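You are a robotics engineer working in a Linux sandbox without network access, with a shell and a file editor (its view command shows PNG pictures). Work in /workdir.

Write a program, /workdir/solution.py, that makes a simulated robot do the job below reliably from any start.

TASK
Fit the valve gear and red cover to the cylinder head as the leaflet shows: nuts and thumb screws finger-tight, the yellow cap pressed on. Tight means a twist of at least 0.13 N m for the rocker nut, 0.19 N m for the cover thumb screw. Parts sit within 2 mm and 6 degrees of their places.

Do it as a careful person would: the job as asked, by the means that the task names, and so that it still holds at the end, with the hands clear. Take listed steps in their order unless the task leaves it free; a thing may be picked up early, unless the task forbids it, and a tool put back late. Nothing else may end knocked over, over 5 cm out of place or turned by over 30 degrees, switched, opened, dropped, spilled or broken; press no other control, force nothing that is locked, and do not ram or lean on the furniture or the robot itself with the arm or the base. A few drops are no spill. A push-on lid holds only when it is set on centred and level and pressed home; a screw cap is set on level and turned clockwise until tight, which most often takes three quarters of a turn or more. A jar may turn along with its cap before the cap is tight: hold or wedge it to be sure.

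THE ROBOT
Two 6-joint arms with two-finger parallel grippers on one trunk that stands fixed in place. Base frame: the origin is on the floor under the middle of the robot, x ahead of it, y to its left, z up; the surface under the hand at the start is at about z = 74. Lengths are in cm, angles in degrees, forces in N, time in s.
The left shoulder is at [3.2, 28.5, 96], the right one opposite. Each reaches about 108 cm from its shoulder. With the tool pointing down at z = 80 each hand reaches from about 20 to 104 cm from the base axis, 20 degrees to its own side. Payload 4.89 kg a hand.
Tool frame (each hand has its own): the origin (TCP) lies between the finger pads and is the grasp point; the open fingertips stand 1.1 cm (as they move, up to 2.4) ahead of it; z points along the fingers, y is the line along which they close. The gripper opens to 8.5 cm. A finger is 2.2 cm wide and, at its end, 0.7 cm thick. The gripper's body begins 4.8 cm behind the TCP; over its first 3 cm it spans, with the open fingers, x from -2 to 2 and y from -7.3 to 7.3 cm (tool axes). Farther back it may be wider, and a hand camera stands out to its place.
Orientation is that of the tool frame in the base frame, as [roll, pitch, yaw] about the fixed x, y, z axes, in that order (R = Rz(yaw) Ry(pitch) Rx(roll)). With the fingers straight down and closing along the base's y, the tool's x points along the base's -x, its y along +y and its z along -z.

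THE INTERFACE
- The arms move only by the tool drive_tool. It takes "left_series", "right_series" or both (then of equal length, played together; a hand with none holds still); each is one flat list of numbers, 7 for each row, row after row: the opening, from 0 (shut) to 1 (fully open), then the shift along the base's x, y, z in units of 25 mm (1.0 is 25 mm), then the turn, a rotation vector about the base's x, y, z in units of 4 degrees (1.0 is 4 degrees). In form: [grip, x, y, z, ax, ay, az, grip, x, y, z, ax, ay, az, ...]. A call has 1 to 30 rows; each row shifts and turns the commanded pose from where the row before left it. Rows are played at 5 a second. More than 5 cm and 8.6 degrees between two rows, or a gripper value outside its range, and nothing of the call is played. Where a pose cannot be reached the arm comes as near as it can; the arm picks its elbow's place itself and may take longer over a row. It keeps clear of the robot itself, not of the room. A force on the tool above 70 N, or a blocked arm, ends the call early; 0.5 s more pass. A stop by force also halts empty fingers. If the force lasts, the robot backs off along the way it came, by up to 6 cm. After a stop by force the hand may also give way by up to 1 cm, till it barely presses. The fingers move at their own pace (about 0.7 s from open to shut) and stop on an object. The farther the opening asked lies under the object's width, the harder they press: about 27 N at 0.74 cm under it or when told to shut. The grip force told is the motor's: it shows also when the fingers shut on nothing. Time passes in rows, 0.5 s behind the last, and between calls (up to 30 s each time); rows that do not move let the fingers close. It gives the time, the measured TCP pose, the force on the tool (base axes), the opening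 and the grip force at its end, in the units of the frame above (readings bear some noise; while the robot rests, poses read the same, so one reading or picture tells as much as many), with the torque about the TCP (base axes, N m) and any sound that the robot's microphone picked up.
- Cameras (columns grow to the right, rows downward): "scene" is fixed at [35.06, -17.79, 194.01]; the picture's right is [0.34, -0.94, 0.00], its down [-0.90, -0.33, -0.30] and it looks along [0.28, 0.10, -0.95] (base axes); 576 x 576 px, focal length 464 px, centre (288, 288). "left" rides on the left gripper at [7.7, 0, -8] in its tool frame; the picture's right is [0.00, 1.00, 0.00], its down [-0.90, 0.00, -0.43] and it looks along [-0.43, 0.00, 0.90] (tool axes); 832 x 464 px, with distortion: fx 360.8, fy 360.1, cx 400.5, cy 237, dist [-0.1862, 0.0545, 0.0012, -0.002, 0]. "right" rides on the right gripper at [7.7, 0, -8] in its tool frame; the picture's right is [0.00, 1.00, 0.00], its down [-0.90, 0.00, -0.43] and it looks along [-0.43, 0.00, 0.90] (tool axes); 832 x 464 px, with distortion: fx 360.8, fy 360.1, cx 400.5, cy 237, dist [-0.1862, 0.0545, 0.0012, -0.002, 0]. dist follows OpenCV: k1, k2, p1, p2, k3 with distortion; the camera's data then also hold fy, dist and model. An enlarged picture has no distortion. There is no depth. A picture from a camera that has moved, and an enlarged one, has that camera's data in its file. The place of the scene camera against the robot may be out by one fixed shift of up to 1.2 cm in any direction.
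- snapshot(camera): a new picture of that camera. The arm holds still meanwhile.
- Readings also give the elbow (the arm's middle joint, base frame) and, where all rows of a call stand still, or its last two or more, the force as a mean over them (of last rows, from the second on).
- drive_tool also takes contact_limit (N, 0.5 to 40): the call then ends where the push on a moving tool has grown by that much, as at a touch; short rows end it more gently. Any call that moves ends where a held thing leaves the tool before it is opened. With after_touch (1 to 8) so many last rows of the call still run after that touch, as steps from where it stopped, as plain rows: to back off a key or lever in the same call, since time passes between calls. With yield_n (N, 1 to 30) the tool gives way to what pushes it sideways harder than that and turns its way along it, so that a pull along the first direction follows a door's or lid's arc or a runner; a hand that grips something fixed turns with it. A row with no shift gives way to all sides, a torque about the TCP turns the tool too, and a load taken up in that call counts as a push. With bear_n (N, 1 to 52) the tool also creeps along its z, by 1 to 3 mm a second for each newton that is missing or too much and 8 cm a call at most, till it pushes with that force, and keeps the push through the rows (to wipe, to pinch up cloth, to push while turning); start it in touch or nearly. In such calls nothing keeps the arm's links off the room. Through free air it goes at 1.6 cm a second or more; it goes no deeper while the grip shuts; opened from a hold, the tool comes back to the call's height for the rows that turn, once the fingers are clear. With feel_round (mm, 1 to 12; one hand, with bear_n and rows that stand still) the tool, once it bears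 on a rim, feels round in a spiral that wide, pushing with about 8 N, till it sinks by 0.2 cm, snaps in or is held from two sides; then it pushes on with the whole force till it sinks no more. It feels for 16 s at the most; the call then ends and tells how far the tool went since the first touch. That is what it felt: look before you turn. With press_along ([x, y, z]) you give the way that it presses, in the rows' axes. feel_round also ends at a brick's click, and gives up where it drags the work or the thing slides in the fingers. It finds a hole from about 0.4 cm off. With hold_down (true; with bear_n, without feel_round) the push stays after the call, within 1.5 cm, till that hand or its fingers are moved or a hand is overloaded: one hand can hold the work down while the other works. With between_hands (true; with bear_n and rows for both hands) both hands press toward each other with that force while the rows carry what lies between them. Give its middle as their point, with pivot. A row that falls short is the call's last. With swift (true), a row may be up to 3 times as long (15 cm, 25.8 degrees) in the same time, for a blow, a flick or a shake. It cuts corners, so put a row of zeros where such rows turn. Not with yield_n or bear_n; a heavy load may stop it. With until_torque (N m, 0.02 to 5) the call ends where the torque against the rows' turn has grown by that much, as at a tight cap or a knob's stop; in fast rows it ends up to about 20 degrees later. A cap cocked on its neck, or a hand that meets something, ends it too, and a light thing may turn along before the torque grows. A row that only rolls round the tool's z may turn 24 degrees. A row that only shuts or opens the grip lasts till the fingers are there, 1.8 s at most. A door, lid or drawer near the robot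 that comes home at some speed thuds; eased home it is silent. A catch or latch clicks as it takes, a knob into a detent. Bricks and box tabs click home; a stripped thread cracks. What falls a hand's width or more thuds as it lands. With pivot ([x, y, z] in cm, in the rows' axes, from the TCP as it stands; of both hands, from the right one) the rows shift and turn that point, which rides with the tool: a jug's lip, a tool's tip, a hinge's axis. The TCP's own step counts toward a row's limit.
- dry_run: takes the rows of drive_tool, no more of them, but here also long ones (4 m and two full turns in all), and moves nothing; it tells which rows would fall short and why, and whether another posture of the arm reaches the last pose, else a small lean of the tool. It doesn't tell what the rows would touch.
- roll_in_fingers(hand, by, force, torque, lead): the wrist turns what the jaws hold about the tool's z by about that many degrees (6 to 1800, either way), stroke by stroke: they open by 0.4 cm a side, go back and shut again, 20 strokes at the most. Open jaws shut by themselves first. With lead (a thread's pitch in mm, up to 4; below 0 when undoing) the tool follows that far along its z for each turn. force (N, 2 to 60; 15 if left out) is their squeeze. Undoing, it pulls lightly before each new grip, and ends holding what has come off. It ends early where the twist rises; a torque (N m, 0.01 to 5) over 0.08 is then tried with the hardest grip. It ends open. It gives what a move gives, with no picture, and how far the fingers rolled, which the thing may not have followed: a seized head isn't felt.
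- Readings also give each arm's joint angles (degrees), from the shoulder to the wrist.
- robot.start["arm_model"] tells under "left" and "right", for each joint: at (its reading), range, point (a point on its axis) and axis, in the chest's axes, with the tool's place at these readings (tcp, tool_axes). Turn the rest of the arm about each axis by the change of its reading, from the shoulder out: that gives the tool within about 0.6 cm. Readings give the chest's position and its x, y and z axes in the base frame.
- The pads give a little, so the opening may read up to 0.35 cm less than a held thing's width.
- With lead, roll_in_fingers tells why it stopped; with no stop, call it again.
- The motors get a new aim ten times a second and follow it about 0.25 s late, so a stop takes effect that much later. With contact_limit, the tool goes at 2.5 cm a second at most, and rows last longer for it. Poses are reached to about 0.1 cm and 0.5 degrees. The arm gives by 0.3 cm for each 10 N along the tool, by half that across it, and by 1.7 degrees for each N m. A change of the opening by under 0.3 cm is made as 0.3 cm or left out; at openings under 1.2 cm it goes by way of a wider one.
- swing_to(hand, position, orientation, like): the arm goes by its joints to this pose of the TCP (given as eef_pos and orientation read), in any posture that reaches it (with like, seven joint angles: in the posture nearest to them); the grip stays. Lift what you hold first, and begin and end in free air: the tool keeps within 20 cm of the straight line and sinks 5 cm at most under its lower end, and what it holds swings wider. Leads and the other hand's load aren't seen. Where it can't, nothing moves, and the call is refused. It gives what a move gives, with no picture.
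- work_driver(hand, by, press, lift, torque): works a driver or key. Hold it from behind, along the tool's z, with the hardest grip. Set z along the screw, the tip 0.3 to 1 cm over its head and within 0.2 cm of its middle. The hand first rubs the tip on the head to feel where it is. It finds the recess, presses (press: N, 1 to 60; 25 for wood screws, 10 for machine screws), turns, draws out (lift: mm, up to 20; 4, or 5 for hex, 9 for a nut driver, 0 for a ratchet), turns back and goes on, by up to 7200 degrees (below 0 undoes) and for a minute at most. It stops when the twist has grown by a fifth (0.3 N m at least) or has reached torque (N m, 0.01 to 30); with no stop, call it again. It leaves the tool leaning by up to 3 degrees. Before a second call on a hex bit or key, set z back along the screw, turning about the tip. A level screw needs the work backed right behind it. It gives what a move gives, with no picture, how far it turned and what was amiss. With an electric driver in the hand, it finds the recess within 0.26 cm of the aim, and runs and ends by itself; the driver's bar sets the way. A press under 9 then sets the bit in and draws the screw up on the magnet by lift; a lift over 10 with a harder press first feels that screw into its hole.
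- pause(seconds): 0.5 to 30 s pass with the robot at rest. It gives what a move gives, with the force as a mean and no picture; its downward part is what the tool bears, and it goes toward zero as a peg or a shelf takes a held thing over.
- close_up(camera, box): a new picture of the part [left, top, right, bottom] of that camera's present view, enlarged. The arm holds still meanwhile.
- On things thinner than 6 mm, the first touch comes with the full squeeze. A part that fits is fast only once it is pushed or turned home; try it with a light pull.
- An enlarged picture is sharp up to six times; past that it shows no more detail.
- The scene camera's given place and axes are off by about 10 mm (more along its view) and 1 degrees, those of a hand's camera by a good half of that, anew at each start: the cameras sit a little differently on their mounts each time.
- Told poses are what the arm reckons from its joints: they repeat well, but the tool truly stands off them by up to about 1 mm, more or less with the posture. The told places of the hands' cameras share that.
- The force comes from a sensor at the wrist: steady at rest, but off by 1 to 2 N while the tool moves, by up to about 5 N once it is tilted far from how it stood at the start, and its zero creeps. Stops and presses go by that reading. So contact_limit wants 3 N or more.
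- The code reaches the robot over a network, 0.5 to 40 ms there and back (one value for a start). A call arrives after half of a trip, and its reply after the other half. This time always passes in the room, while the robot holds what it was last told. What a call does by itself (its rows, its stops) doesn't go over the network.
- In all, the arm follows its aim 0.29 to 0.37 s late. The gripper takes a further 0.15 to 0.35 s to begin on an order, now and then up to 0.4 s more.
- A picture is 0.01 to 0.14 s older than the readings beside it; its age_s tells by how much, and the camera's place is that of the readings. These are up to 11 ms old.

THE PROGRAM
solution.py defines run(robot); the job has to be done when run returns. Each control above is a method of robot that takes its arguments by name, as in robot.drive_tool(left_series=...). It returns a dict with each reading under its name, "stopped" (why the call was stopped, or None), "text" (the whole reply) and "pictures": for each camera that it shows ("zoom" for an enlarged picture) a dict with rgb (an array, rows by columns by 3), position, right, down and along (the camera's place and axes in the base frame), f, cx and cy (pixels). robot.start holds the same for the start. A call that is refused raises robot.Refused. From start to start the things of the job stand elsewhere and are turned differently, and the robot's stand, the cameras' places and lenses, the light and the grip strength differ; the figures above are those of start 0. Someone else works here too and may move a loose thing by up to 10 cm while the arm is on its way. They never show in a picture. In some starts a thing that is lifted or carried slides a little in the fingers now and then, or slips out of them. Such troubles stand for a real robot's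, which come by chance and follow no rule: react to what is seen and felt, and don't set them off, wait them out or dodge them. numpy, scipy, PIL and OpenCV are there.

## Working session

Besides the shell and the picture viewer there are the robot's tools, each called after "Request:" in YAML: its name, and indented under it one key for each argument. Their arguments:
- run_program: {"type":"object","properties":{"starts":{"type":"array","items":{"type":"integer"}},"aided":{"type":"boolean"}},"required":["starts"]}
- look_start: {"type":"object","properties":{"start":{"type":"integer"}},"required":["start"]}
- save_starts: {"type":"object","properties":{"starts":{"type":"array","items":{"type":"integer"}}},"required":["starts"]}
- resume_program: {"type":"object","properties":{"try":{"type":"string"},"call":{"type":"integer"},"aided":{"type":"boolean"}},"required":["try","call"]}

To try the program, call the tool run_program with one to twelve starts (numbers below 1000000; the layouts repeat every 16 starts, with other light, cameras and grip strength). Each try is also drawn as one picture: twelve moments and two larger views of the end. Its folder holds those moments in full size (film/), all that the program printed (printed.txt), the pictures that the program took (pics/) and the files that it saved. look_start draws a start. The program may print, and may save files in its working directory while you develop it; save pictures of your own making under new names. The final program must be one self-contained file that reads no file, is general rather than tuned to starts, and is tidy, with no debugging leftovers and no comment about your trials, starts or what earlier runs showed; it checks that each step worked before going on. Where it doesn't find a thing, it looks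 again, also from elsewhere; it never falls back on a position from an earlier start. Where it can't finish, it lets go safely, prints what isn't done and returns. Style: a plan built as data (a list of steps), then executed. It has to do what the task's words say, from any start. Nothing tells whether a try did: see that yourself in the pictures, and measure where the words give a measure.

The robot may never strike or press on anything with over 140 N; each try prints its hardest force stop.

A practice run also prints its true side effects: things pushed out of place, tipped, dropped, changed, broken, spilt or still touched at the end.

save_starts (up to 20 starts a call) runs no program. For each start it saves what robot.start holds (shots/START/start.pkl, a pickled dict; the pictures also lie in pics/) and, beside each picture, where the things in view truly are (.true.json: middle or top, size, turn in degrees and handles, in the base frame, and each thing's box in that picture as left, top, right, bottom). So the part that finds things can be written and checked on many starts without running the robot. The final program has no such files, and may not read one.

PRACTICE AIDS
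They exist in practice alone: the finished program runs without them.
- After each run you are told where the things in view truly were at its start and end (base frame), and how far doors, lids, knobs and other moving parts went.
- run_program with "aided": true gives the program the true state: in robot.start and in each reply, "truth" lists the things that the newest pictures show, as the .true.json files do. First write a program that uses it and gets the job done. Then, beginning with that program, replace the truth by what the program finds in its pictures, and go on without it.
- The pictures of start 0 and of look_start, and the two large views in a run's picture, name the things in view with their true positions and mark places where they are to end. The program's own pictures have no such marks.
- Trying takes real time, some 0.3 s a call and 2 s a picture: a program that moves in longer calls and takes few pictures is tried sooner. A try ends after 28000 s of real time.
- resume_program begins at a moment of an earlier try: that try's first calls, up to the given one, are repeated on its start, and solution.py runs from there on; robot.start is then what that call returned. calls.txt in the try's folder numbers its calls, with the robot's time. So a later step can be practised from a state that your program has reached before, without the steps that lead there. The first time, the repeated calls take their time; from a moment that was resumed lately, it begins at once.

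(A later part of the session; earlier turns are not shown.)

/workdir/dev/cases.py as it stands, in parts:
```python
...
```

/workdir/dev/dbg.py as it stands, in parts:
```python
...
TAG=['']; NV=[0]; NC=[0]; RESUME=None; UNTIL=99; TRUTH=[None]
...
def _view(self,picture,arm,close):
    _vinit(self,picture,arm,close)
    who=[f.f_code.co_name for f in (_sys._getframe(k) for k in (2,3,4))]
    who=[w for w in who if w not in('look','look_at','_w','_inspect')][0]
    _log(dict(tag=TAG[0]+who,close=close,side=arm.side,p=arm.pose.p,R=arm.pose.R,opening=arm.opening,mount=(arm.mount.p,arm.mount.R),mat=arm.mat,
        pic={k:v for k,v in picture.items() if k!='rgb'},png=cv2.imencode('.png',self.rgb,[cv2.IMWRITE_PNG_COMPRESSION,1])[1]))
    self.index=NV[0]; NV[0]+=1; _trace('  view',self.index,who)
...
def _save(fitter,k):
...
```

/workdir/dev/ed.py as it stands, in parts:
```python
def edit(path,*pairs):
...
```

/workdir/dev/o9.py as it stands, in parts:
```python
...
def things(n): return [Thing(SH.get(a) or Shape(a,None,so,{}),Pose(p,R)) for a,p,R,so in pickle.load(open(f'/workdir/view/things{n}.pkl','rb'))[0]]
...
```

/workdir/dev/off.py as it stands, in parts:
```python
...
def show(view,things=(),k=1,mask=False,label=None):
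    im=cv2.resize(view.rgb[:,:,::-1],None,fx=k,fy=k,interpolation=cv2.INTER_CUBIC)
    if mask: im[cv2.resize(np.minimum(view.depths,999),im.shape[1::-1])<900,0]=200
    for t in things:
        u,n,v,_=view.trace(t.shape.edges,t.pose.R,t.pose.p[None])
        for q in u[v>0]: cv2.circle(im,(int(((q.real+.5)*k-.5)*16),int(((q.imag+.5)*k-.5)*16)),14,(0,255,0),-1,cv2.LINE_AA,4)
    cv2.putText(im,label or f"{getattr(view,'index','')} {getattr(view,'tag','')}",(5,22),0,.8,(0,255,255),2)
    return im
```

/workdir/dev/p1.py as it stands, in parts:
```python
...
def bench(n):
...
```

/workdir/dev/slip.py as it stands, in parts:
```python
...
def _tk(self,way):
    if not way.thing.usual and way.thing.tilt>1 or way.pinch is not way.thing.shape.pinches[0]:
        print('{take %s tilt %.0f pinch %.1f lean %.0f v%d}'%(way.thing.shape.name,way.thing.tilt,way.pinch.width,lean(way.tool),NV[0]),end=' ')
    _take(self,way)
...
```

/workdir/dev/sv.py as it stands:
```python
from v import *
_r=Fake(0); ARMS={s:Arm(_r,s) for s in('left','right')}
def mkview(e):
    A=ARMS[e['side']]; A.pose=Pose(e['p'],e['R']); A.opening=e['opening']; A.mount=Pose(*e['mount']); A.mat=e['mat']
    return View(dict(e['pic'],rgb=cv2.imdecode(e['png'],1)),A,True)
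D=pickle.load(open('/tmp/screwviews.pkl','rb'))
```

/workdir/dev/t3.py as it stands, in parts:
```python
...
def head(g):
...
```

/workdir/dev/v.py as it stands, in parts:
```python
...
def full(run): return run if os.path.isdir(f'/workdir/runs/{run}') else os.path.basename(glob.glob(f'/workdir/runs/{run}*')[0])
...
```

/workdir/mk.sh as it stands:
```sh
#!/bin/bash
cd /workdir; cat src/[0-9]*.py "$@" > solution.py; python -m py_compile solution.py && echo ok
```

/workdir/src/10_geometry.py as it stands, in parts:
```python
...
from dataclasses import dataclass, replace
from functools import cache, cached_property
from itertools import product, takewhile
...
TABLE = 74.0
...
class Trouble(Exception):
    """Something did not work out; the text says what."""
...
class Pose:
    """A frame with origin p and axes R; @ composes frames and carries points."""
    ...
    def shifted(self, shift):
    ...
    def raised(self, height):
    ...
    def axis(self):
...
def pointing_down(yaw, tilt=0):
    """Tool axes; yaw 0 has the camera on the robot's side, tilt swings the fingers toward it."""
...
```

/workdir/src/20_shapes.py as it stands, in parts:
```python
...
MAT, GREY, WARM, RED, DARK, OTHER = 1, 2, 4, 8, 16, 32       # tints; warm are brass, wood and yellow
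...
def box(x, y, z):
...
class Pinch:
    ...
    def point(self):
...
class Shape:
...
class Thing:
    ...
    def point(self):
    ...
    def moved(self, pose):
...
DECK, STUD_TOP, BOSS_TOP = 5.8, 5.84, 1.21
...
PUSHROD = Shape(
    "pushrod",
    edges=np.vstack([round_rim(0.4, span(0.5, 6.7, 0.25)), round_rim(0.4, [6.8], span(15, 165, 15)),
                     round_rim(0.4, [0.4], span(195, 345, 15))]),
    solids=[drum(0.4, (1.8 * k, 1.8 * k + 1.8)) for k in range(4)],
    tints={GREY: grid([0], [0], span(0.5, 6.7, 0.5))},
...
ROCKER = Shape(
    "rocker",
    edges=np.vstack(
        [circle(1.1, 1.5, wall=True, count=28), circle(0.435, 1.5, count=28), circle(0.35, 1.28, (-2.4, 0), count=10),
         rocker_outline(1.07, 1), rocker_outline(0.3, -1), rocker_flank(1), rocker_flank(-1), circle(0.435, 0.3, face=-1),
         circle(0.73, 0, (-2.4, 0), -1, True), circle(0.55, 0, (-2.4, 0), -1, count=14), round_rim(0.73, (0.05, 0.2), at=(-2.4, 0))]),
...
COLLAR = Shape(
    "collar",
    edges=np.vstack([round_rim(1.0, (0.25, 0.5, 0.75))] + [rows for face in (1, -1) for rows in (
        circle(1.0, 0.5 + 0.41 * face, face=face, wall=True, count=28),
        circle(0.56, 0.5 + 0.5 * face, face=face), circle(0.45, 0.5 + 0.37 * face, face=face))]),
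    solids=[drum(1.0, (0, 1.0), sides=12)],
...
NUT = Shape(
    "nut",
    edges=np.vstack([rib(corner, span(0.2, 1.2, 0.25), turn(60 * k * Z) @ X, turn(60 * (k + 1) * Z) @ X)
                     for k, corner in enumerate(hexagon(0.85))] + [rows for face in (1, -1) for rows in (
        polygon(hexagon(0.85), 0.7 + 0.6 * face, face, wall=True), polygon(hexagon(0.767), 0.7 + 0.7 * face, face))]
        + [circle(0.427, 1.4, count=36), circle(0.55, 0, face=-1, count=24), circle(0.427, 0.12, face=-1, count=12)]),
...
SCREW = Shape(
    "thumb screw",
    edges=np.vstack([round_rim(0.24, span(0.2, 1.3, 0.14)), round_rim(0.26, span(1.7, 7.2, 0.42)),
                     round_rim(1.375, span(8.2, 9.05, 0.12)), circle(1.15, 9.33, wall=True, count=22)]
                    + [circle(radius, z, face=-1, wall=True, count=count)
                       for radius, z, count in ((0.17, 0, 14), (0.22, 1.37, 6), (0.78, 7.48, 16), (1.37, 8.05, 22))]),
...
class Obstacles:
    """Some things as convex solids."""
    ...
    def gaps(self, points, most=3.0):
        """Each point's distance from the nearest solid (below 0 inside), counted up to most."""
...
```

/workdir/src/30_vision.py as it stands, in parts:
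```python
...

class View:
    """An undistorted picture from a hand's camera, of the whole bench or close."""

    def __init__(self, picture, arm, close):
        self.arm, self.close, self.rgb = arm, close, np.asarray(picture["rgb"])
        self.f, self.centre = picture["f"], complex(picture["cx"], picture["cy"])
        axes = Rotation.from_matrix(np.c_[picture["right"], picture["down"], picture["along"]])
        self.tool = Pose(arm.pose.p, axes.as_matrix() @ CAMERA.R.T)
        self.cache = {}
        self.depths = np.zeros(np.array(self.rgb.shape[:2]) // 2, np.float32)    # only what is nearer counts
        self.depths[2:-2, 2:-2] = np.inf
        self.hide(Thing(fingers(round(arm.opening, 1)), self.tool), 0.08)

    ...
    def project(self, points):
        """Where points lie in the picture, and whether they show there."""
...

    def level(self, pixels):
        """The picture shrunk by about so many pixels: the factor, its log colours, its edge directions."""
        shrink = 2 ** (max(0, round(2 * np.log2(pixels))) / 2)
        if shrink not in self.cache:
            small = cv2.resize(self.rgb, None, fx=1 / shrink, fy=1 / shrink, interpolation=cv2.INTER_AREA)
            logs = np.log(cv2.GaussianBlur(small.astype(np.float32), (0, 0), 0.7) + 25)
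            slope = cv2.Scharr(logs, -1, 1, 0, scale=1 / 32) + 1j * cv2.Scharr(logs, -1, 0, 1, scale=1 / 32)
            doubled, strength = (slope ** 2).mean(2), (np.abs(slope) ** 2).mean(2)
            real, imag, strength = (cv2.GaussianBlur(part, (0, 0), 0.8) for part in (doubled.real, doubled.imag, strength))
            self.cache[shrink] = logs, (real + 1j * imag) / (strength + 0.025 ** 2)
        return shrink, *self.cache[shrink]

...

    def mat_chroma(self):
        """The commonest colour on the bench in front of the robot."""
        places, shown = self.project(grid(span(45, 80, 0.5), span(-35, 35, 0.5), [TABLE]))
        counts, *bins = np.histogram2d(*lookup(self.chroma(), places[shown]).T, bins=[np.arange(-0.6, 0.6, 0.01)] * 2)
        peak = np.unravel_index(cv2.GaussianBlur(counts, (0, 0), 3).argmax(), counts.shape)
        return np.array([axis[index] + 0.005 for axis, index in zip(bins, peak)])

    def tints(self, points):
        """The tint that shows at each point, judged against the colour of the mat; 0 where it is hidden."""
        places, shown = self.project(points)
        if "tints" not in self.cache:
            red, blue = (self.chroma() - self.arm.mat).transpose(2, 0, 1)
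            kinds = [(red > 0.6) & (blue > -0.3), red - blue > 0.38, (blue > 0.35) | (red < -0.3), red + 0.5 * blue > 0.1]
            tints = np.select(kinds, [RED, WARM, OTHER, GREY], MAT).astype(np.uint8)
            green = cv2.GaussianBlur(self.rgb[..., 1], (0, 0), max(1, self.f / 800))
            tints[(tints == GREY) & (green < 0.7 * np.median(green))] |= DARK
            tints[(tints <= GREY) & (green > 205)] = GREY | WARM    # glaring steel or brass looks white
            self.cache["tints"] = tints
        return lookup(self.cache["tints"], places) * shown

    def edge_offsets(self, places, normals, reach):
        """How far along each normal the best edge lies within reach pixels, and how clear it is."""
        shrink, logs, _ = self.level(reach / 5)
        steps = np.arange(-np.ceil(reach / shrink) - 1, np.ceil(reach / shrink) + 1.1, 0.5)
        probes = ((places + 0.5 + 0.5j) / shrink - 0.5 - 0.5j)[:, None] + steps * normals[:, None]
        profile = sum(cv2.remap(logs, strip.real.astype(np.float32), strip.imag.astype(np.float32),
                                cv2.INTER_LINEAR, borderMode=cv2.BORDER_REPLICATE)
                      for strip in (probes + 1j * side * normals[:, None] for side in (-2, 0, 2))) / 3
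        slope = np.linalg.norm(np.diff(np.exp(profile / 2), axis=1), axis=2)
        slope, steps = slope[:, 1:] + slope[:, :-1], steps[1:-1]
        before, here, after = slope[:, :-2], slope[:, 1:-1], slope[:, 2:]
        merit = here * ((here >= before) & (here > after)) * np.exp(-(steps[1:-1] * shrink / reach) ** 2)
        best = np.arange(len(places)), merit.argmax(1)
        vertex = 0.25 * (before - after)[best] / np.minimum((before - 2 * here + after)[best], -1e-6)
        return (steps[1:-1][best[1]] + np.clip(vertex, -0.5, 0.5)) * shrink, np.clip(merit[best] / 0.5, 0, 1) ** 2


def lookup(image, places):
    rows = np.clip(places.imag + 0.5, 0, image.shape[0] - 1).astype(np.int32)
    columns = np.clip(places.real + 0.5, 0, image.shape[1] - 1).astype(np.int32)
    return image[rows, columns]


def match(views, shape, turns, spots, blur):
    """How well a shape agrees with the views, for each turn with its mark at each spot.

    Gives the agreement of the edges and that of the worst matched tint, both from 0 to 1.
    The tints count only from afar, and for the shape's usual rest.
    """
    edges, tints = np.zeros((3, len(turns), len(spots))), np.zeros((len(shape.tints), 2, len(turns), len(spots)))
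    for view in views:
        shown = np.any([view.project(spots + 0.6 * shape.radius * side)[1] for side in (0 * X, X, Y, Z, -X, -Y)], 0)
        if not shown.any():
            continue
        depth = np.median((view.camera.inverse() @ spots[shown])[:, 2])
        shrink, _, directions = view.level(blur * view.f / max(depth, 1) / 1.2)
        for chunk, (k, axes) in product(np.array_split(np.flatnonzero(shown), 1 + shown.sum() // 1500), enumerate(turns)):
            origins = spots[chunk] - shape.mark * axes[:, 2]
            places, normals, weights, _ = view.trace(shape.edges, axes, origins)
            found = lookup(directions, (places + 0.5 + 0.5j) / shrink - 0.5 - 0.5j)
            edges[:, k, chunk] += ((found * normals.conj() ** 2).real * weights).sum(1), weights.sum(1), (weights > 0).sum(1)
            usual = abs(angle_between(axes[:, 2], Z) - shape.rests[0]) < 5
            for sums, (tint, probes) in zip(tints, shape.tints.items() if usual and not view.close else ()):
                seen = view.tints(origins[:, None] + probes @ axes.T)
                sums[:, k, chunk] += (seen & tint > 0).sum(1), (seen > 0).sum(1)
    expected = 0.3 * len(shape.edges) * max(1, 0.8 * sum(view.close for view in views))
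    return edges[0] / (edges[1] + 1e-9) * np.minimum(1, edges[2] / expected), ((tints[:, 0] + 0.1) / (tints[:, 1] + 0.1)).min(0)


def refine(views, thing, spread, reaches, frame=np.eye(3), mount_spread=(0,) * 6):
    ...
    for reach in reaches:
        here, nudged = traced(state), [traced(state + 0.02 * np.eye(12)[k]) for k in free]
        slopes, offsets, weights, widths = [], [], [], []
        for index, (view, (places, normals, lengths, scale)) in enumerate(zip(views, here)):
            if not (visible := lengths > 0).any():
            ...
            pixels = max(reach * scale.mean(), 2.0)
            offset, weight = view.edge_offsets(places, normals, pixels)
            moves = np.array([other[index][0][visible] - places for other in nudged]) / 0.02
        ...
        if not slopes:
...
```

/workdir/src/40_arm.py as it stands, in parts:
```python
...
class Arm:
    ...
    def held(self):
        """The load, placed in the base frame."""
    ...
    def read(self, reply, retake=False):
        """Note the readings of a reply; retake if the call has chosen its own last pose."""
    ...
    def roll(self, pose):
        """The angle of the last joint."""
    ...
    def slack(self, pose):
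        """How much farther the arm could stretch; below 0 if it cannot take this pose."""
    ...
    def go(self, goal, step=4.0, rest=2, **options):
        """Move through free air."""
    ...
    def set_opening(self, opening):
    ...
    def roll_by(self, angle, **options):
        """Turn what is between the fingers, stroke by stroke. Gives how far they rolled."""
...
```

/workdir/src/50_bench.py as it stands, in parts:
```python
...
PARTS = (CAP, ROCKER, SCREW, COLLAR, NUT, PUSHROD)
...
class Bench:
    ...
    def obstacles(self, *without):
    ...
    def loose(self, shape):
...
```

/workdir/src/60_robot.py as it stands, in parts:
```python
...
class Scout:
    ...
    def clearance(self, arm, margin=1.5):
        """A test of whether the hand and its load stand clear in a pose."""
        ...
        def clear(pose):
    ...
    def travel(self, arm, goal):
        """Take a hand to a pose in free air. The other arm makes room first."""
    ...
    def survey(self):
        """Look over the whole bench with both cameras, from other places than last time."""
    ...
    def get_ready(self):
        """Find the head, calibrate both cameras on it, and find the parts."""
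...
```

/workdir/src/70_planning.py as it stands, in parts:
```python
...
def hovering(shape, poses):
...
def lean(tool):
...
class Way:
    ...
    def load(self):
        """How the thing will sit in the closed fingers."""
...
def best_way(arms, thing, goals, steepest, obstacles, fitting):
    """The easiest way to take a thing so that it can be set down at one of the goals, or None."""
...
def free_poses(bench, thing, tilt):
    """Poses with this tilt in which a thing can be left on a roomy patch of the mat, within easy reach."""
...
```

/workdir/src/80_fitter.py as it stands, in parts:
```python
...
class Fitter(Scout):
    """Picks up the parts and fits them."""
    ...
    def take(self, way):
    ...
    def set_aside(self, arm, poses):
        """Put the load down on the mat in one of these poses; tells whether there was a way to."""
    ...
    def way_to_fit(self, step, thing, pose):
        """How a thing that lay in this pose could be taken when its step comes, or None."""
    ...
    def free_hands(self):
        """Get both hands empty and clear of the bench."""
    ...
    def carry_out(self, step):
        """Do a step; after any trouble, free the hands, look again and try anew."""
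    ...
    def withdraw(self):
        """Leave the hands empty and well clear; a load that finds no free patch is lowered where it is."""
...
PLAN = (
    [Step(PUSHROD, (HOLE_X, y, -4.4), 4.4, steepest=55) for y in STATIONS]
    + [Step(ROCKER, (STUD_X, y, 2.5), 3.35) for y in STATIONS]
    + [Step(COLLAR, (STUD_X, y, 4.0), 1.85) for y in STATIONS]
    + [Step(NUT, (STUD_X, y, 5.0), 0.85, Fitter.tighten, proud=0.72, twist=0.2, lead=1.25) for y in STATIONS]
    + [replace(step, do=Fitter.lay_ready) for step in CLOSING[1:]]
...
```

```bash
cd /workdir; cat > dev/scramble.py <<'E'

# ---- scramble test (development only)
def _pick(self,shape,rng):
    step=next(s for s in PLAN if s.shape is shape)
    for thing in rng.permutation(self.bench.loose(shape)):
        if way:=self.way_to_fit(step,thing,thing.pose):
            self.take(replace(way,thing=thing)); return way.arm
    raise Trouble('no way')
def _drop(self,shape,rng,deck=False):
    arm=_pick(self,shape,rng); clear=self.clearance(arm); H=self.bench.head; O=self.bench.obstacles(H)
    for _ in range(2000):
        p=H.pose@np.array([rng.uniform(-10,10),rng.uniform(-18,18),-DECK]); g=Obstacles([H]).gaps(p[None]+.5*Z)[0]
        if deck: p=H.pose@np.array([rng.uniform(-4,-3),rng.uniform(-8,8),3])
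        elif not 1<g<2.5 or O.gaps(p[None],9)[0]<5: continue
        tool=Pose(p,pointing_down(rng.uniform(-180,180),rng.uniform(-70,70))); held=arm.load.moved(tool@arm.load.pose)
        goal=tool.shifted(p-held.middle+rng.uniform(3,10)*Z)
        if clear(goal) and arm.slack(goal.raised(10))>2 and abs(arm.roll(goal))<120 and arm.sign*p[1]>-15: break
    else: goal=arm.aim
    self.travel(arm,goal); at=arm.held.middle; arm.load=None; arm.set_opening(arm.opening+2); arm.go(arm.aim.raised(8))
    self.bench.things.append(Thing(Shape('clutter',None,[box((-3,3),(-3,3),(0,2))],{}),Pose((*at[:2],TABLE))))
    print('dropped',shape.name,at.round())
def _tip(self,thing,tilt):
    poses=free_poses(self.bench,thing,tilt)
    way=best_way(self.arms,thing,hovering(thing.shape,poses),70,self.bench.obstacles(thing),fitting=False)
    if not way: raise Trouble('no way to tip')
    self.take(way); self.set_aside(way.arm,poses); t=self.bench.things[-1]; print('tipped',t.shape.name,t.point.round(),'to %.0f'%t.tilt); return t
_take=Fitter.take
def _tk(self,way):
    if not way.thing.usual and way.thing.tilt>1 or way.pinch is not way.thing.shape.pinches[0]:
        print('{take %s tilt %.0f pinch %.1f lean %.0f v%d}'%(way.thing.shape.name,way.thing.tilt,way.pinch.width,lean(way.tool),NV[0]),end=' ')
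    _take(self,way)
Fitter.take=_tk
def _short(self,arm,step):
    thing,arm.load=arm.held,None; self.bench.things.append(thing)
    arm.roll_by(200,torque=step.twist,lead=step.lead); arm.go(arm.aim.raised(5),1.5); return arm,thing
for _s in PLAN[12:16]: _s.finish=_short
def _run(robot):
    f=Fitter(robot); f.get_ready(); rng=np.random.default_rng(int(f.bench.head.pose.p[0]*1000)); TAG[0]='t:'
    near=lambda shape: min(f.bench.loose(shape),key=lambda t:t.point[0])
    def nut():
        t=_tip(f,near(NUT),90)
        if rng.random()<.6: _tip(f,t,180)
    jobs=[nut,lambda:_tip(f,near(SCREW),180),lambda:_drop(f,PUSHROD,rng,rng.random()<.25),lambda:_drop(f,rng.choice([COLLAR,COLLAR,NUT,ROCKER]),rng)]
    for job in jobs:
        try: job()
        except Trouble as e: print('set-up failed:',e); f.free_hands(); f.survey()
    print('call',NC[0]); f.survey()
    for step in PLAN[:17]:
        try: f.carry_out(step)
        except Trouble as e: print('FAILED',e); f.free_hands()
    _save(f,17); print('=>',[(t.shape.name,round(t.tilt)) for s in PARTS for t in f.bench.loose(s)]); f.withdraw()
E
./mk.sh dev/dbg.py dev/scramble.py
```

```text
ok
```

Request:
run_program:
  starts: [80,81,82,83,84,85,86,87,88,89]
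  aided: true

```text
start 80: the simulator could not run this start; take another

start 81: the simulator could not run this start; take another

start 82: the simulator could not run this start; take another

start 83: the simulator could not run this start; take another

start 84: the program ran to its end; ended at 3743 s after 1520 calls; force stops 0; side effects: none; picture: runs/027_start84/film.png
truly, at the start (base frame, cm): pushrod middle [73.0, 46.0, 78.2], turned -90.0 degrees; rocker arm middle [66.7, 29.9, 74.7], turned 177.0 degrees; pivot collar middle [52.2, 30.8, 74.5], turned 111.0 degrees; pushrod middle [73.0, 42.0, 78.2], turned -90.0 degrees; rocker arm middle [49.5, 6.2, 74.7], turned 69.0 degrees; pivot collar middle [74.0, 17.8, 74.5], turned -29.0 degrees; pushrod middle [73.0, 38.0, 78.2], turned -90.0 degrees; rocker arm middle [74.8, 8.5, 74.7], turned -170.0 degrees; pivot collar middle [50.5, 17.0, 74.5], turned 90.0 degrees; pushrod middle [73.0, 34.0, 78.2], turned -90.0 degrees; rocker arm middle [47.4, 43.0, 74.7], turned -151.0 degrees; pivot collar middle [58.3, 26.7, 74.5], turned 124.0 degrees; rocker cover middle [68.9, -26.6, 78.9], turned -100.0 degrees; rocker nut middle [51.4, -35.3, 74.7], turned 77.0 degrees; rocker nut middle [54.4, -19.7, 74.7], turned -140.0 degrees; rocker nut middle [43.3, -16.0, 74.7], turned -160.0 degrees
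truly, at the end (base frame, cm): pushrod middle [59.2, 9.4, 79.0], turned -105.0 degrees; rocker arm middle [62.1, 4.5, 83.0], turned -90.0 degrees; pivot collar middle [61.7, 14.2, 84.3], turned 111.0 degrees; pushrod middle [59.2, 4.6, 79.0], turned -90.0 degrees; rocker arm middle [62.1, -0.2, 83.0], turned -90.0 degrees; pivot collar middle [61.6, -0.2, 84.3], turned -29.0 degrees; pushrod middle [59.2, -0.3, 79.0], turned -90.0 degrees; rocker arm middle [62.2, 9.4, 83.0], turned -90.0 degrees; pivot collar middle [61.6, 9.3, 84.3], turned 36.0 degrees; pushrod middle [53.5, 10.0, 74.4], turned -151.0 degrees; rocker arm middle [62.1, 14.1, 83.0], turned -90.0 degrees; pivot collar middle [61.6, 4.6, 84.3], turned 93.0 degrees; rocker cover middle [68.9, -26.6, 78.9], turned -100.0 degrees; rocker nut middle [61.6, 14.2, 86.1], turned 69.0 degrees; rocker nut middle [61.6, -0.2, 86.1], turned -170.0 degrees; rocker nut middle [61.6, 4.6, 86.1], turned -170.0 degrees
<v43 thumb screw [86. 36. 75.] t82 1.07> (survey c128 v43 lacks ) set-up failed: no way to tip
(survey c177 v59 lacks ) {take thumb screw tilt 82 pinch 0.6 lean 40 v59} tipped thumb screw [46. 24. 75.] to 180
dropped pushrod [53. 11. 84.]
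set-up failed: a collar is not where it was
<v84 thumb screw [86. 36. 75.] t82 1.15> <v88 thumb screw [46. 24. 75.] t180 0.85> (survey c311 v100 lacks ) call 311
<v120 thumb screw [86. 36. 75.] t82 1.13> <v124 thumb screw [46. 24. 75.] t180 0.79> (survey c415 v136 lacks ) [0][1][2][3]FAILED the pushrod took too many tries
[4][5][6][7][8][9][10][11][12]Trying again: a nut lies a little elsewhere.
Trying again: the nut does not show in its place.
<v284 thumb screw [86. 36. 75.] t82 1.12> <v288 thumb screw [46. 24. 75.] t180 0.82> (survey c1031 v300 lacks nut) [13]Trying again: a nut lies a little elsewhere.
Trying again: the nut does not show in its place.
<v329 thumb screw [46. 24. 75.] t180 0.81> (survey c1182 v348 lacks nut) [14]Trying again: the nut does not show in its place.
<v376 thumb screw [46. 24. 75.] t180 0.84> <v384 nut [ 51. -11.  75.] t90 0.68> (survey c1335 v396 lacks nut) [15]Trying again: the nut does not show in its place.
<v424 thumb screw [86. 36. 75.] t82 1.13> <v432 thumb screw [46. 24. 75.] t180 0.79> (survey c1490 v443 lacks nut) [16]{take thumb screw tilt 180 pinch 2.7 lean 48 v445} => [('cap', 0), ('thumb screw', 82), ('thumb screw', 82), ('pushrod', 90)]

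start 85: the simulator could not run this start; take another

start 86: the program ran to its end; ended at 2760 s after 1164 calls; force stops 0; side effects: none; picture: runs/027_start86/film.png
truly, at the start (base frame, cm): pushrod middle [70.7, 28.8, 78.2], turned -86.0 degrees; rocker arm middle [53.9, 32.9, 74.7], turned 76.0 degrees; pivot collar middle [66.3, 38.4, 74.5], turned 166.0 degrees; pushrod middle [71.0, 24.8, 78.2], turned -86.0 degrees; rocker arm middle [61.4, 17.2, 74.7], turned -108.0 degrees; pivot collar middle [43.4, -9.7, 74.5], turned 47.0 degrees; pushrod middle [71.3, 20.8, 78.2], turned -86.0 degrees; rocker arm middle [77.5, -9.0, 74.7], turned -157.0 degrees; pivot collar middle [51.3, -4.6, 74.5], turned 14.0 degrees; pushrod middle [71.6, 16.8, 78.2], turned -86.0 degrees; rocker arm middle [50.7, 17.5, 74.7], turned -2.0 degrees; pivot collar middle [72.1, -4.1, 74.5], turned 7.0 degrees; rocker cover middle [64.3, -36.0, 78.9], turned 1.0 degrees; rocker nut middle [54.1, 10.6, 74.7], turned 54.0 degrees; rocker nut middle [78.6, -30.4, 74.7], turned -132.0 degrees; rocker nut middle [49.9, -34.8, 74.7], turned -101.0 degrees
truly, at the end (base frame, cm): pushrod middle [59.2, -0.8, 79.0], turned -90.0 degrees; rocker arm middle [62.2, -0.8, 83.0], turned -90.0 degrees; pivot collar middle [61.6, -0.8, 84.3], turned 129.0 degrees; pushrod middle [59.2, -15.3, 79.0], turned 88.0 degrees; rocker arm middle [62.2, -10.5, 83.0], turned -90.0 degrees; pivot collar middle [61.6, -5.7, 84.3], turned 51.0 degrees; pushrod middle [59.2, -5.7, 79.0], turned -74.0 degrees; rocker arm middle [62.1, -15.3, 83.0], turned -90.0 degrees; pivot collar middle [61.5, -15.2, 84.3], turned 100.0 degrees; pushrod middle [59.2, -10.4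, 79.0], turned -90.0 degrees; rocker arm middle [62.2, -5.5, 83.0], turned -90.0 degrees; pivot collar middle [61.6, -10.5, 84.3], turned -128.0 degrees; rocker cover middle [64.3, -36.0, 78.9], turned 1.0 degrees; rocker nut middle [61.6, -10.4, 86.1], turned 10.0 degrees; rocker nut middle [61.6, -5.6, 86.1], turned 10.0 degrees; rocker nut middle [61.6, -0.8, 86.1], turned -110.0 degrees
(survey c121 v39 lacks ) set-up failed: no way to tip
(survey c170 v55 lacks ) {take thumb screw tilt 82 pinch 0.6 lean 35 v55} set-up failed: the fingers did not close on the thumb screw
(survey c218 v70 lacks ) dropped pushrod [59. -9. 91.]
dropped collar [ 71. -17.  84.]
call 254
(survey c303 v92 lacks ) [0][1][2][3][4][5][6][7][8][9][10][11][12]Trying again: a nut lies a little elsewhere.
Trying again: a nut is not where it was.
(survey c659 v183 lacks ) Trying again: a nut lies a little elsewhere.
Trying again: the nut does not show in its place.
(survey c766 v214 lacks nut) [13]Trying again: a nut lies a little elsewhere.
Trying again: the nut does not show in its place.
(survey c896 v255 lacks nut) [14]Trying again: a nut lies a little elsewhere.
Trying again: the nut does not show in its place.
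(survey c1006 v288 lacks nut) [15]Trying again: a nut lies a little elsewhere.
Trying again: a nut lies a little elsewhere.
Trying again: the nut does not show in its place.
(survey c1152 v334 lacks nut) [16]=> [('cap', 0), ('thumb screw', 82), ('thumb screw', 82)]

start 87: the simulator could not run this start; take another

start 88: the simulator could not run this start; take another

start 89: the simulator could not run this start; take another
```

```bash
cd /workdir; for n in 80 81 82 83 84 85 86 87 88 89; do echo "== $n: $(ls runs/027_start$n 2>/dev/null | tr '\n' ' ')"; tail -c 500 runs/027_start$n/printed.txt 2>/dev/null| tail -3 | cut -c1-300; tail -2 runs/027_start$n/trace.txt 2>/dev/null | cut -c1-200; done; for n in 64 69 72; do tail -1 runs/026_start$n/trace.txt | cut -c1-200; ls -la runs/026_start$n | head -8; done; df -h /workdir /tmp; free -g
```

```text
== 80: exams.pkl fits.pkl log.pkl pics printed.txt solution.py state_00.pkl state_01.pkl state_02.pkl state_03.pkl state_04.pkl trace.txt 
dropped collar [75.  2. 82.]
call 273
(survey c323 v99 lacks ) [0][1][2][3][4]
    fit rocker [ 66.54 -15.36  87.28] yaw -0.3 axis [ 0. -0.  1.] moved [0.01 0.01 0.01] edges 0.56
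    load [-0.04  0.01  1.75] shift [-0.01  0.01 -0.01] turn [-0.  -0.1 -0.1]
== 81: exams.pkl fits.pkl log.pkl pics printed.txt solution.py trace.txt 
dropped rocker [54. -6. 83.]
call 235
<v85 rocker [49. -4. 75.] t90 0.57> <v85 pushrod [51. -5. 76.] t74 0.59> <v89 thumb screw [46. 22. 75.] t180 0.93> <v100 pushrod [57. -3. 81.] t82 0.56> 
  view 99 look_round
<exam v100 [ 62. -13.  80.] pushrod [57.3 -3.  81. ] tilt 82 0.56 pushrod [56.5 -5.2 80.8] tilt 85 0.56
== 82: exams.pkl fits.pkl log.pkl pics printed.txt solution.py state_00.pkl trace.txt 
set-up failed: a nut lies a little elsewhere
(survey c289 v91 lacks ) call 289
<v107 thumb screw [72. 21. 75.] t82 1.03> (survey c334 v107 lacks ) [0]
      {'name': 'rocker nut', 'centre': [55.6, 0.1, 74.7], 'size': [1.7, 2.0, 1.4]}
==== step 0 pushrod call 334
== 83: exams.pkl fits.pkl log.pkl pics printed.txt solution.py trace.txt 
dropped rocker [49. -5. 84.]
call 248
<v90 rocker [43. -9. 75.] t30 0.92> 
<exam v90 [43. -9. 74.] rocker [42.6 -8.9 75.1] tilt 30 0.92 rocker [42.7 -8.8 75. ] tilt 11 0.70
<exam v90 [43. -9. 74.] thumb screw [ 44.9 -10.6  75.4] tilt 91 0.37 thumb screw [ 44.7 -10.5  75.5] tilt 82 0.35
== 84: calls.txt exams.pkl film film.png fits.pkl log.pkl pics printed.txt solution.py state_00.pkl state_01.pkl state_02.pkl state_03.pkl state_04.pkl state_05.pkl state_06.pkl state_07.pkl state_08.pkl state_09.pkl state_10.pkl state_11.pkl state_12.pkl state_13.pkl state_14.pkl state_15.pkl state_16.pkl state_17.pkl trace.txt 
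 0.81> (survey c1182 v348 lacks nut) [14]Trying again: the nut does not show in its place.
<v376 thumb screw [46. 24. 75.] t180 0.84> <v384 nut [ 51. -11.  75.] t90 0.68> (survey c1335 v396 lacks nut) [15]Trying again: the nut does not show in its place.
<v424 thumb screw [86. 36. 75.] t82 1.13> <v432 thumb screw [46. 24. 75.] t180 0.79> (survey c1490 v443 lacks nut) [16]{take thumb screw tilt 180 pinch 2.7 lean 48 v445} => [('cap', 0), ('thumb screw', 82), ('thumb screw', 82), ('pushrod', 90)]
1519 drive l 7 [ 0.   0.  22.5]  -> [54.06, 35.92, 110.09] [179.8, 28.3, -179.8] F [-2.8, 0.3, 1.5] M [-0.01, -0.21, -0.03] w 3.53  t 3739.3
1520 drive l 13 [-12.1  20.1  -0.1]  -> [41.93, 56.03, 109.97] [-179.7, 0.0, -179.9] F [-0.3, 0.3, 0.1] M [0.0, -0.03, -0.03] w 3.53  t 3742.6
== 85: exams.pkl fits.pkl log.pkl pics printed.txt solution.py trace.txt 
(survey c231 v76 lacks ) dropped pushrod [58.  9. 81.]
dropped rocker [ 48. -14.  84.]
call 263
311 drive r 8 [ -2. -24.   0.]  -> [85.71, -44.47, 104.94] [-179.8, -0.1, -179.7] F [0.3, 0.4, -0.3] M [-0.04, 0.09, 0.0] w 8.51  t 685.1
  view 97 survey
== 86: calls.txt exams.pkl film film.png fits.pkl log.pkl pics printed.txt solution.py state_00.pkl state_01.pkl state_02.pkl state_03.pkl state_04.pkl state_05.pkl state_06.pkl state_07.pkl state_08.pkl state_09.pkl state_10.pkl state_11.pkl state_12.pkl state_13.pkl state_14.pkl state_15.pkl state_16.pkl state_17.pkl trace.txt 
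Trying again: a nut lies a little elsewhere.
Trying again: the nut does not show in its place.
(survey c1152 v334 lacks nut) [16]=> [('cap', 0), ('thumb screw', 82), ('thumb screw', 82)]
1163 drive r 5 [ 0.   0.  10.8]  -> [61.59, -0.86, 110.03] [180.0, 0.4, 160.4] F [-0.3, -1.0, 0.4] M [0.16, 0.0, -0.04] w 2.6  t 2754.3
1164 drive r 26 [-19.6 -55.1   0. ]  -> [41.91, -56.09, 110.01] [179.6, 0.0, -179.9] F [-1.1, 0.1, -0.1] M [0.01, -0.11, -0.02] w 2.6  t 2760.4
== 87: exams.pkl fits.pkl log.pkl pics printed.txt solution.py state_00.pkl state_01.pkl state_02.pkl state_03.pkl state_04.pkl trace.txt 
dropped rocker [79. 29. 79.]
call 223
<v82 thumb screw [73. -2. 75.] t82 1.14> <v86 thumb screw [ 48. -34.  75.] t180 0.85> (survey c278 v86 lacks ) [0][1][2][3][4]Trying again: the rocker slipped out of the right hand.
451 drive l 8 [-2. 24.  0.]  -> [86.22, 43.46, 103.23] [-180.0, 0.2, 179.8] F [2.0, 0.6, -0.5] M [-0.13, 0.28, 0.03] w 8.52  t 952.6
  view 132 survey
== 88: exams.pkl fits.pkl log.pkl pics printed.txt solution.py trace.txt 
<v93 thumb screw [61. -2. 82.] t27 1.07> (survey c279 v93 lacks ) dropped pushrod [69. 15. 79.]
dropped rocker [ 59. -12.  83.]
call 318
364 drive r 8 [ -2.1 -24.1   0. ]  -> [86.15, -43.2, 103.21] [-179.9, -0.4, -179.9] F [0.5, 0.8, -0.4] M [-0.13, 0.06, 0.01] w 8.53  t 873.8
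  view 114 survey
== 89: exams.pkl fits.pkl log.pkl pics printed.txt solution.py state_00.pkl trace.txt 
dropped collar [59. 11. 83.]
call 264
<v93 thumb screw [ 52. -34.  75.] t180 0.82> (survey c310 v93 lacks ) [0]
      {'name': 'rocker nut', 'centre': [81.1, -1.7, 74.7], 'size': [1.7, 2.0, 1.4]}
==== step 0 pushrod call 310
  view 74 survey
total 43104
drwxr-xr-x  4 agent agent     4096 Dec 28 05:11 .
drwxr-xr-x 93 agent agent     4096 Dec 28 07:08 ..
drwxr-xr-x  2 agent agent    16384 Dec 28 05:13 .link
-rw-r--r--  1 agent agent    32938 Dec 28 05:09 exams.pkl
-rw-r--r--  1 agent agent    12747 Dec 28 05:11 fits.pkl
-rw-r--r--  1 agent agent 43876090 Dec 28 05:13 log.pkl
drwxr-xr-x  2 agent agent     4096 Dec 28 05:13 pics
  view 69 survey
total 35456
drwxr-xr-x  4 agent agent     4096 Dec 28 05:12 .
drwxr-xr-x 93 agent agent     4096 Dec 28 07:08 ..
drwxr-xr-x  2 agent agent    12288 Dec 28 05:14 .link
-rw-r--r--  1 agent agent    31948 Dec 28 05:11 exams.pkl
-rw-r--r--  1 agent agent    10977 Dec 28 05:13 fits.pkl
-rw-r--r--  1 agent agent 36069732 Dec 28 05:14 log.pkl
drwxr-xr-x  2 agent agent     4096 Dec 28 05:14 pics
  view 75 survey
total 37768
drwxr-xr-x  4 agent agent     4096 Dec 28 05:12 .
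drwxr-xr-x 93 agent agent     4096 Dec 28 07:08 ..
drwxr-xr-x  2 agent agent    20480 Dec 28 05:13 .link
-rw-r--r--  1 agent agent    21843 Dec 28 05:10 exams.pkl
-rw-r--r--  1 agent agent    12747 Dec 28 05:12 fits.pkl
-rw-r--r--  1 agent agent 38405761 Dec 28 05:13 log.pkl
drwxr-xr-x  2 agent agent     4096 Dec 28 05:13 pics
Filesystem      Size  Used Avail Use% Mounted on
/dev/vda        252G   15G   67G  18% /
/dev/vda        252G   15G   67G  18% /
               total        used        free      shared  buff/cache   available
Mem:               3           0           3           0           0           3
Swap:              0           0           0
```

```bash
cd /workdir/dev; export OMP_NUM_THREADS=1 OPENBLAS_NUM_THREADS=1
python - <<'E'
from ed import edit
s=open('/workdir/src/30_vision.py').read()
def cut(a,b): return s[s.index(a):s.index(b,s.index(a))]
offsets=cut("    def edge_offsets(","def lookup(")
photo='''class Photo:
    """The pixels of a picture, and the edges and colours in them."""

    def __init__(self, rgb, grain):
        self.rgb, self.grain = np.asarray(rgb), grain

    def level(self, pixels):
        """The picture shrunk by about so many pixels: the factor, its log colours, its edge directions."""
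        return self.shrunk(2 ** (max(0, round(2 * np.log2(pixels))) / 2))

    @lru_cache(maxsize=10)
    def shrunk(self, shrink):
        small = cv2.resize(self.rgb, None, fx=1 / shrink, fy=1 / shrink, interpolation=cv2.INTER_AREA)
        logs = np.log(cv2.GaussianBlur(small.astype(np.float32), (0, 0), 0.7) + 25)
        across, down = (cv2.Scharr(logs, -1, *order, scale=1 / 32) for order in ((1, 0), (0, 1)))
        xx, yy, xy = (cv2.GaussianBlur(cv2.transform(part, np.full((1, 3), 1 / 3)), (0, 0), 0.8)
                      for part in (across * across, down * down, across * down))
        return shrink, logs, (xx - yy + 2j * xy) / (xx + yy + 0.025 ** 2)

    def chroma(self):
        """Red and blue against green, as logarithms."""
        logs = np.log(cv2.GaussianBlur(self.rgb.astype(np.float32), (0, 0), self.grain) + 5)
        return logs[..., ::2] - logs[..., 1:2]

    @lru_cache(maxsize=24)
    def tints(self, mat):
        """The tint of each pixel, judged against the chroma of the mat."""
        red, blue = (self.chroma() - np.float32(mat)).transpose(2, 0, 1)
        kinds = [(red > 0.6) & (blue > -0.3), red - blue > 0.38, (blue > 0.35) | (red < -0.3), red + 0.5 * blue > 0.1]
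        tints = np.select(kinds, [RED, WARM, OTHER, GREY], MAT).astype(np.uint8)
        green = cv2.GaussianBlur(self.rgb[..., 1], (0, 0), self.grain)
        tints[(tints == GREY) & (green < 0.7 * np.median(green))] |= DARK
        tints[(tints <= GREY) & (green > 205)] = GREY | WARM        # glaring steel or brass looks white
        return tints

'''+offsets
edit('src/30_vision.py',
("class View:",photo+"class View:"),
("""        self.arm, self.close, self.rgb = arm, close, np.asarray(picture["rgb"])
""","""        self.arm, self.close, self.photo = arm, close, Photo(picture["rgb"], max(1, picture["f"] / 800))
"""),
("        self.cache = {}\n",""),
("np.zeros(np.array(self.rgb.shape[:2]) // 2, np.float32)    # only","np.zeros(np.array(self.photo.rgb.shape[:2]) // 2, np.float32)      # only"),
(('''    def level(self, pixels):
        """The picture shrunk by about so many pixels: the factor, its log colours, its edge directions."""
        shrink =''',"    def mat_chroma("),""),
("lookup(self.chroma(), places[shown])","lookup(self.photo.chroma(), places[shown])"),
("return np.array([axis[index] + 0.005 for axis, index in zip(bins, peak)])","return tuple(axis[index] + 0.005 for axis, index in zip(bins, peak))"),
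(('''    def tints(self, points):''',"def lookup("),'''    def tints(self, points):
        """The tint that shows at each point; 0 where it is hidden."""
        places, shown = self.project(points)
        return lookup(self.photo.tints(self.arm.mat), places) * shown


'''),
("view.level(blur","view.photo.level(blur"),
("view.edge_offsets(","view.photo.edge_offsets("),
("""    edges, tints = np.zeros((3, len(turns), len(spots))), np.zeros((len(shape.tints), 2, len(turns), len(spots)))
""","""    edges = np.zeros((3, len(turns), len(spots)), np.float32)
    tints = np.zeros((len(shape.tints), 2, len(turns), len(spots)), np.int16)
"""),
("((tints[:, 0] + 0.1) / (tints[:, 1] + 0.1)).min(0)","((tints[:, 0] + np.float32(0.1)) / (tints[:, 1] + np.float32(0.1))).min(0)"))
edit('src/10_geometry.py',("from functools import cache, cached_property","from functools import cache, cached_property, lru_cache"))
E
sed -i 's/self\.rgb,\[cv2/self.photo.rgb,[cv2/' dbg.py; sed -i 's/view\.rgb/view.photo.rgb/; s/A\.mat=e\[.mat.\]/A.mat=e["mat"] if e["mat"] is None else tuple(e["mat"])/' off.py sv.py; sed -i 's/\.rgb\.shape/.photo.rgb.shape/' mem.py; sed -i 's/v\.rgb/v.photo.rgb/' cases.py
python -c "import numpy;print(numpy.__version__)"; python mem.py
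```

```text
2.3.5
start anon 53 peak 106 0s
16 (461, 832, 3)
views anon 81 peak 133 0s
stock anon 218 peak 280 48s
places anon 218 peak 280 49s
[('cylinder head', np.float64(0.64)), ('leaflet', np.float64(1.19)), ('cover', np.float32(1.13)), ('pushrod block', np.float32(1.1)), ('pushrod', np.float32(0.48)), ('pushrod', np.float32(0.37)), ('pushrod', np.float32(0.34)), ('cap', np.float32(1.13)), ('collar', np.float32(1.1)), ('collar', np.float32(1.1)), ('collar', np.float32(1.09)), ('nut', np.float32(1.05)), ('rocker', np.float32(1.01)), ('rocker', np.float32(1.0)), ('nut', np.float32(0.99)), ('nut', np.float32(0.98)), ('rocker', np.float32(0.98)), ('nut', np.float32(0.97)), ('collar', np.float32(0.97)), ('rocker', np.float32(0.91)), ('pushrod', np.float32(0.87))]
thumb screw 1.13 anon 188 peak 280 81s
thumb screw 0.79 anon 197 peak 280 97s
thumb screw 0.00 anon 201 peak 280 108s
thumb screw 0.34 anon 222 peak 280 114s
thumb screw 0.00 anon 231 peak 287 121s
```

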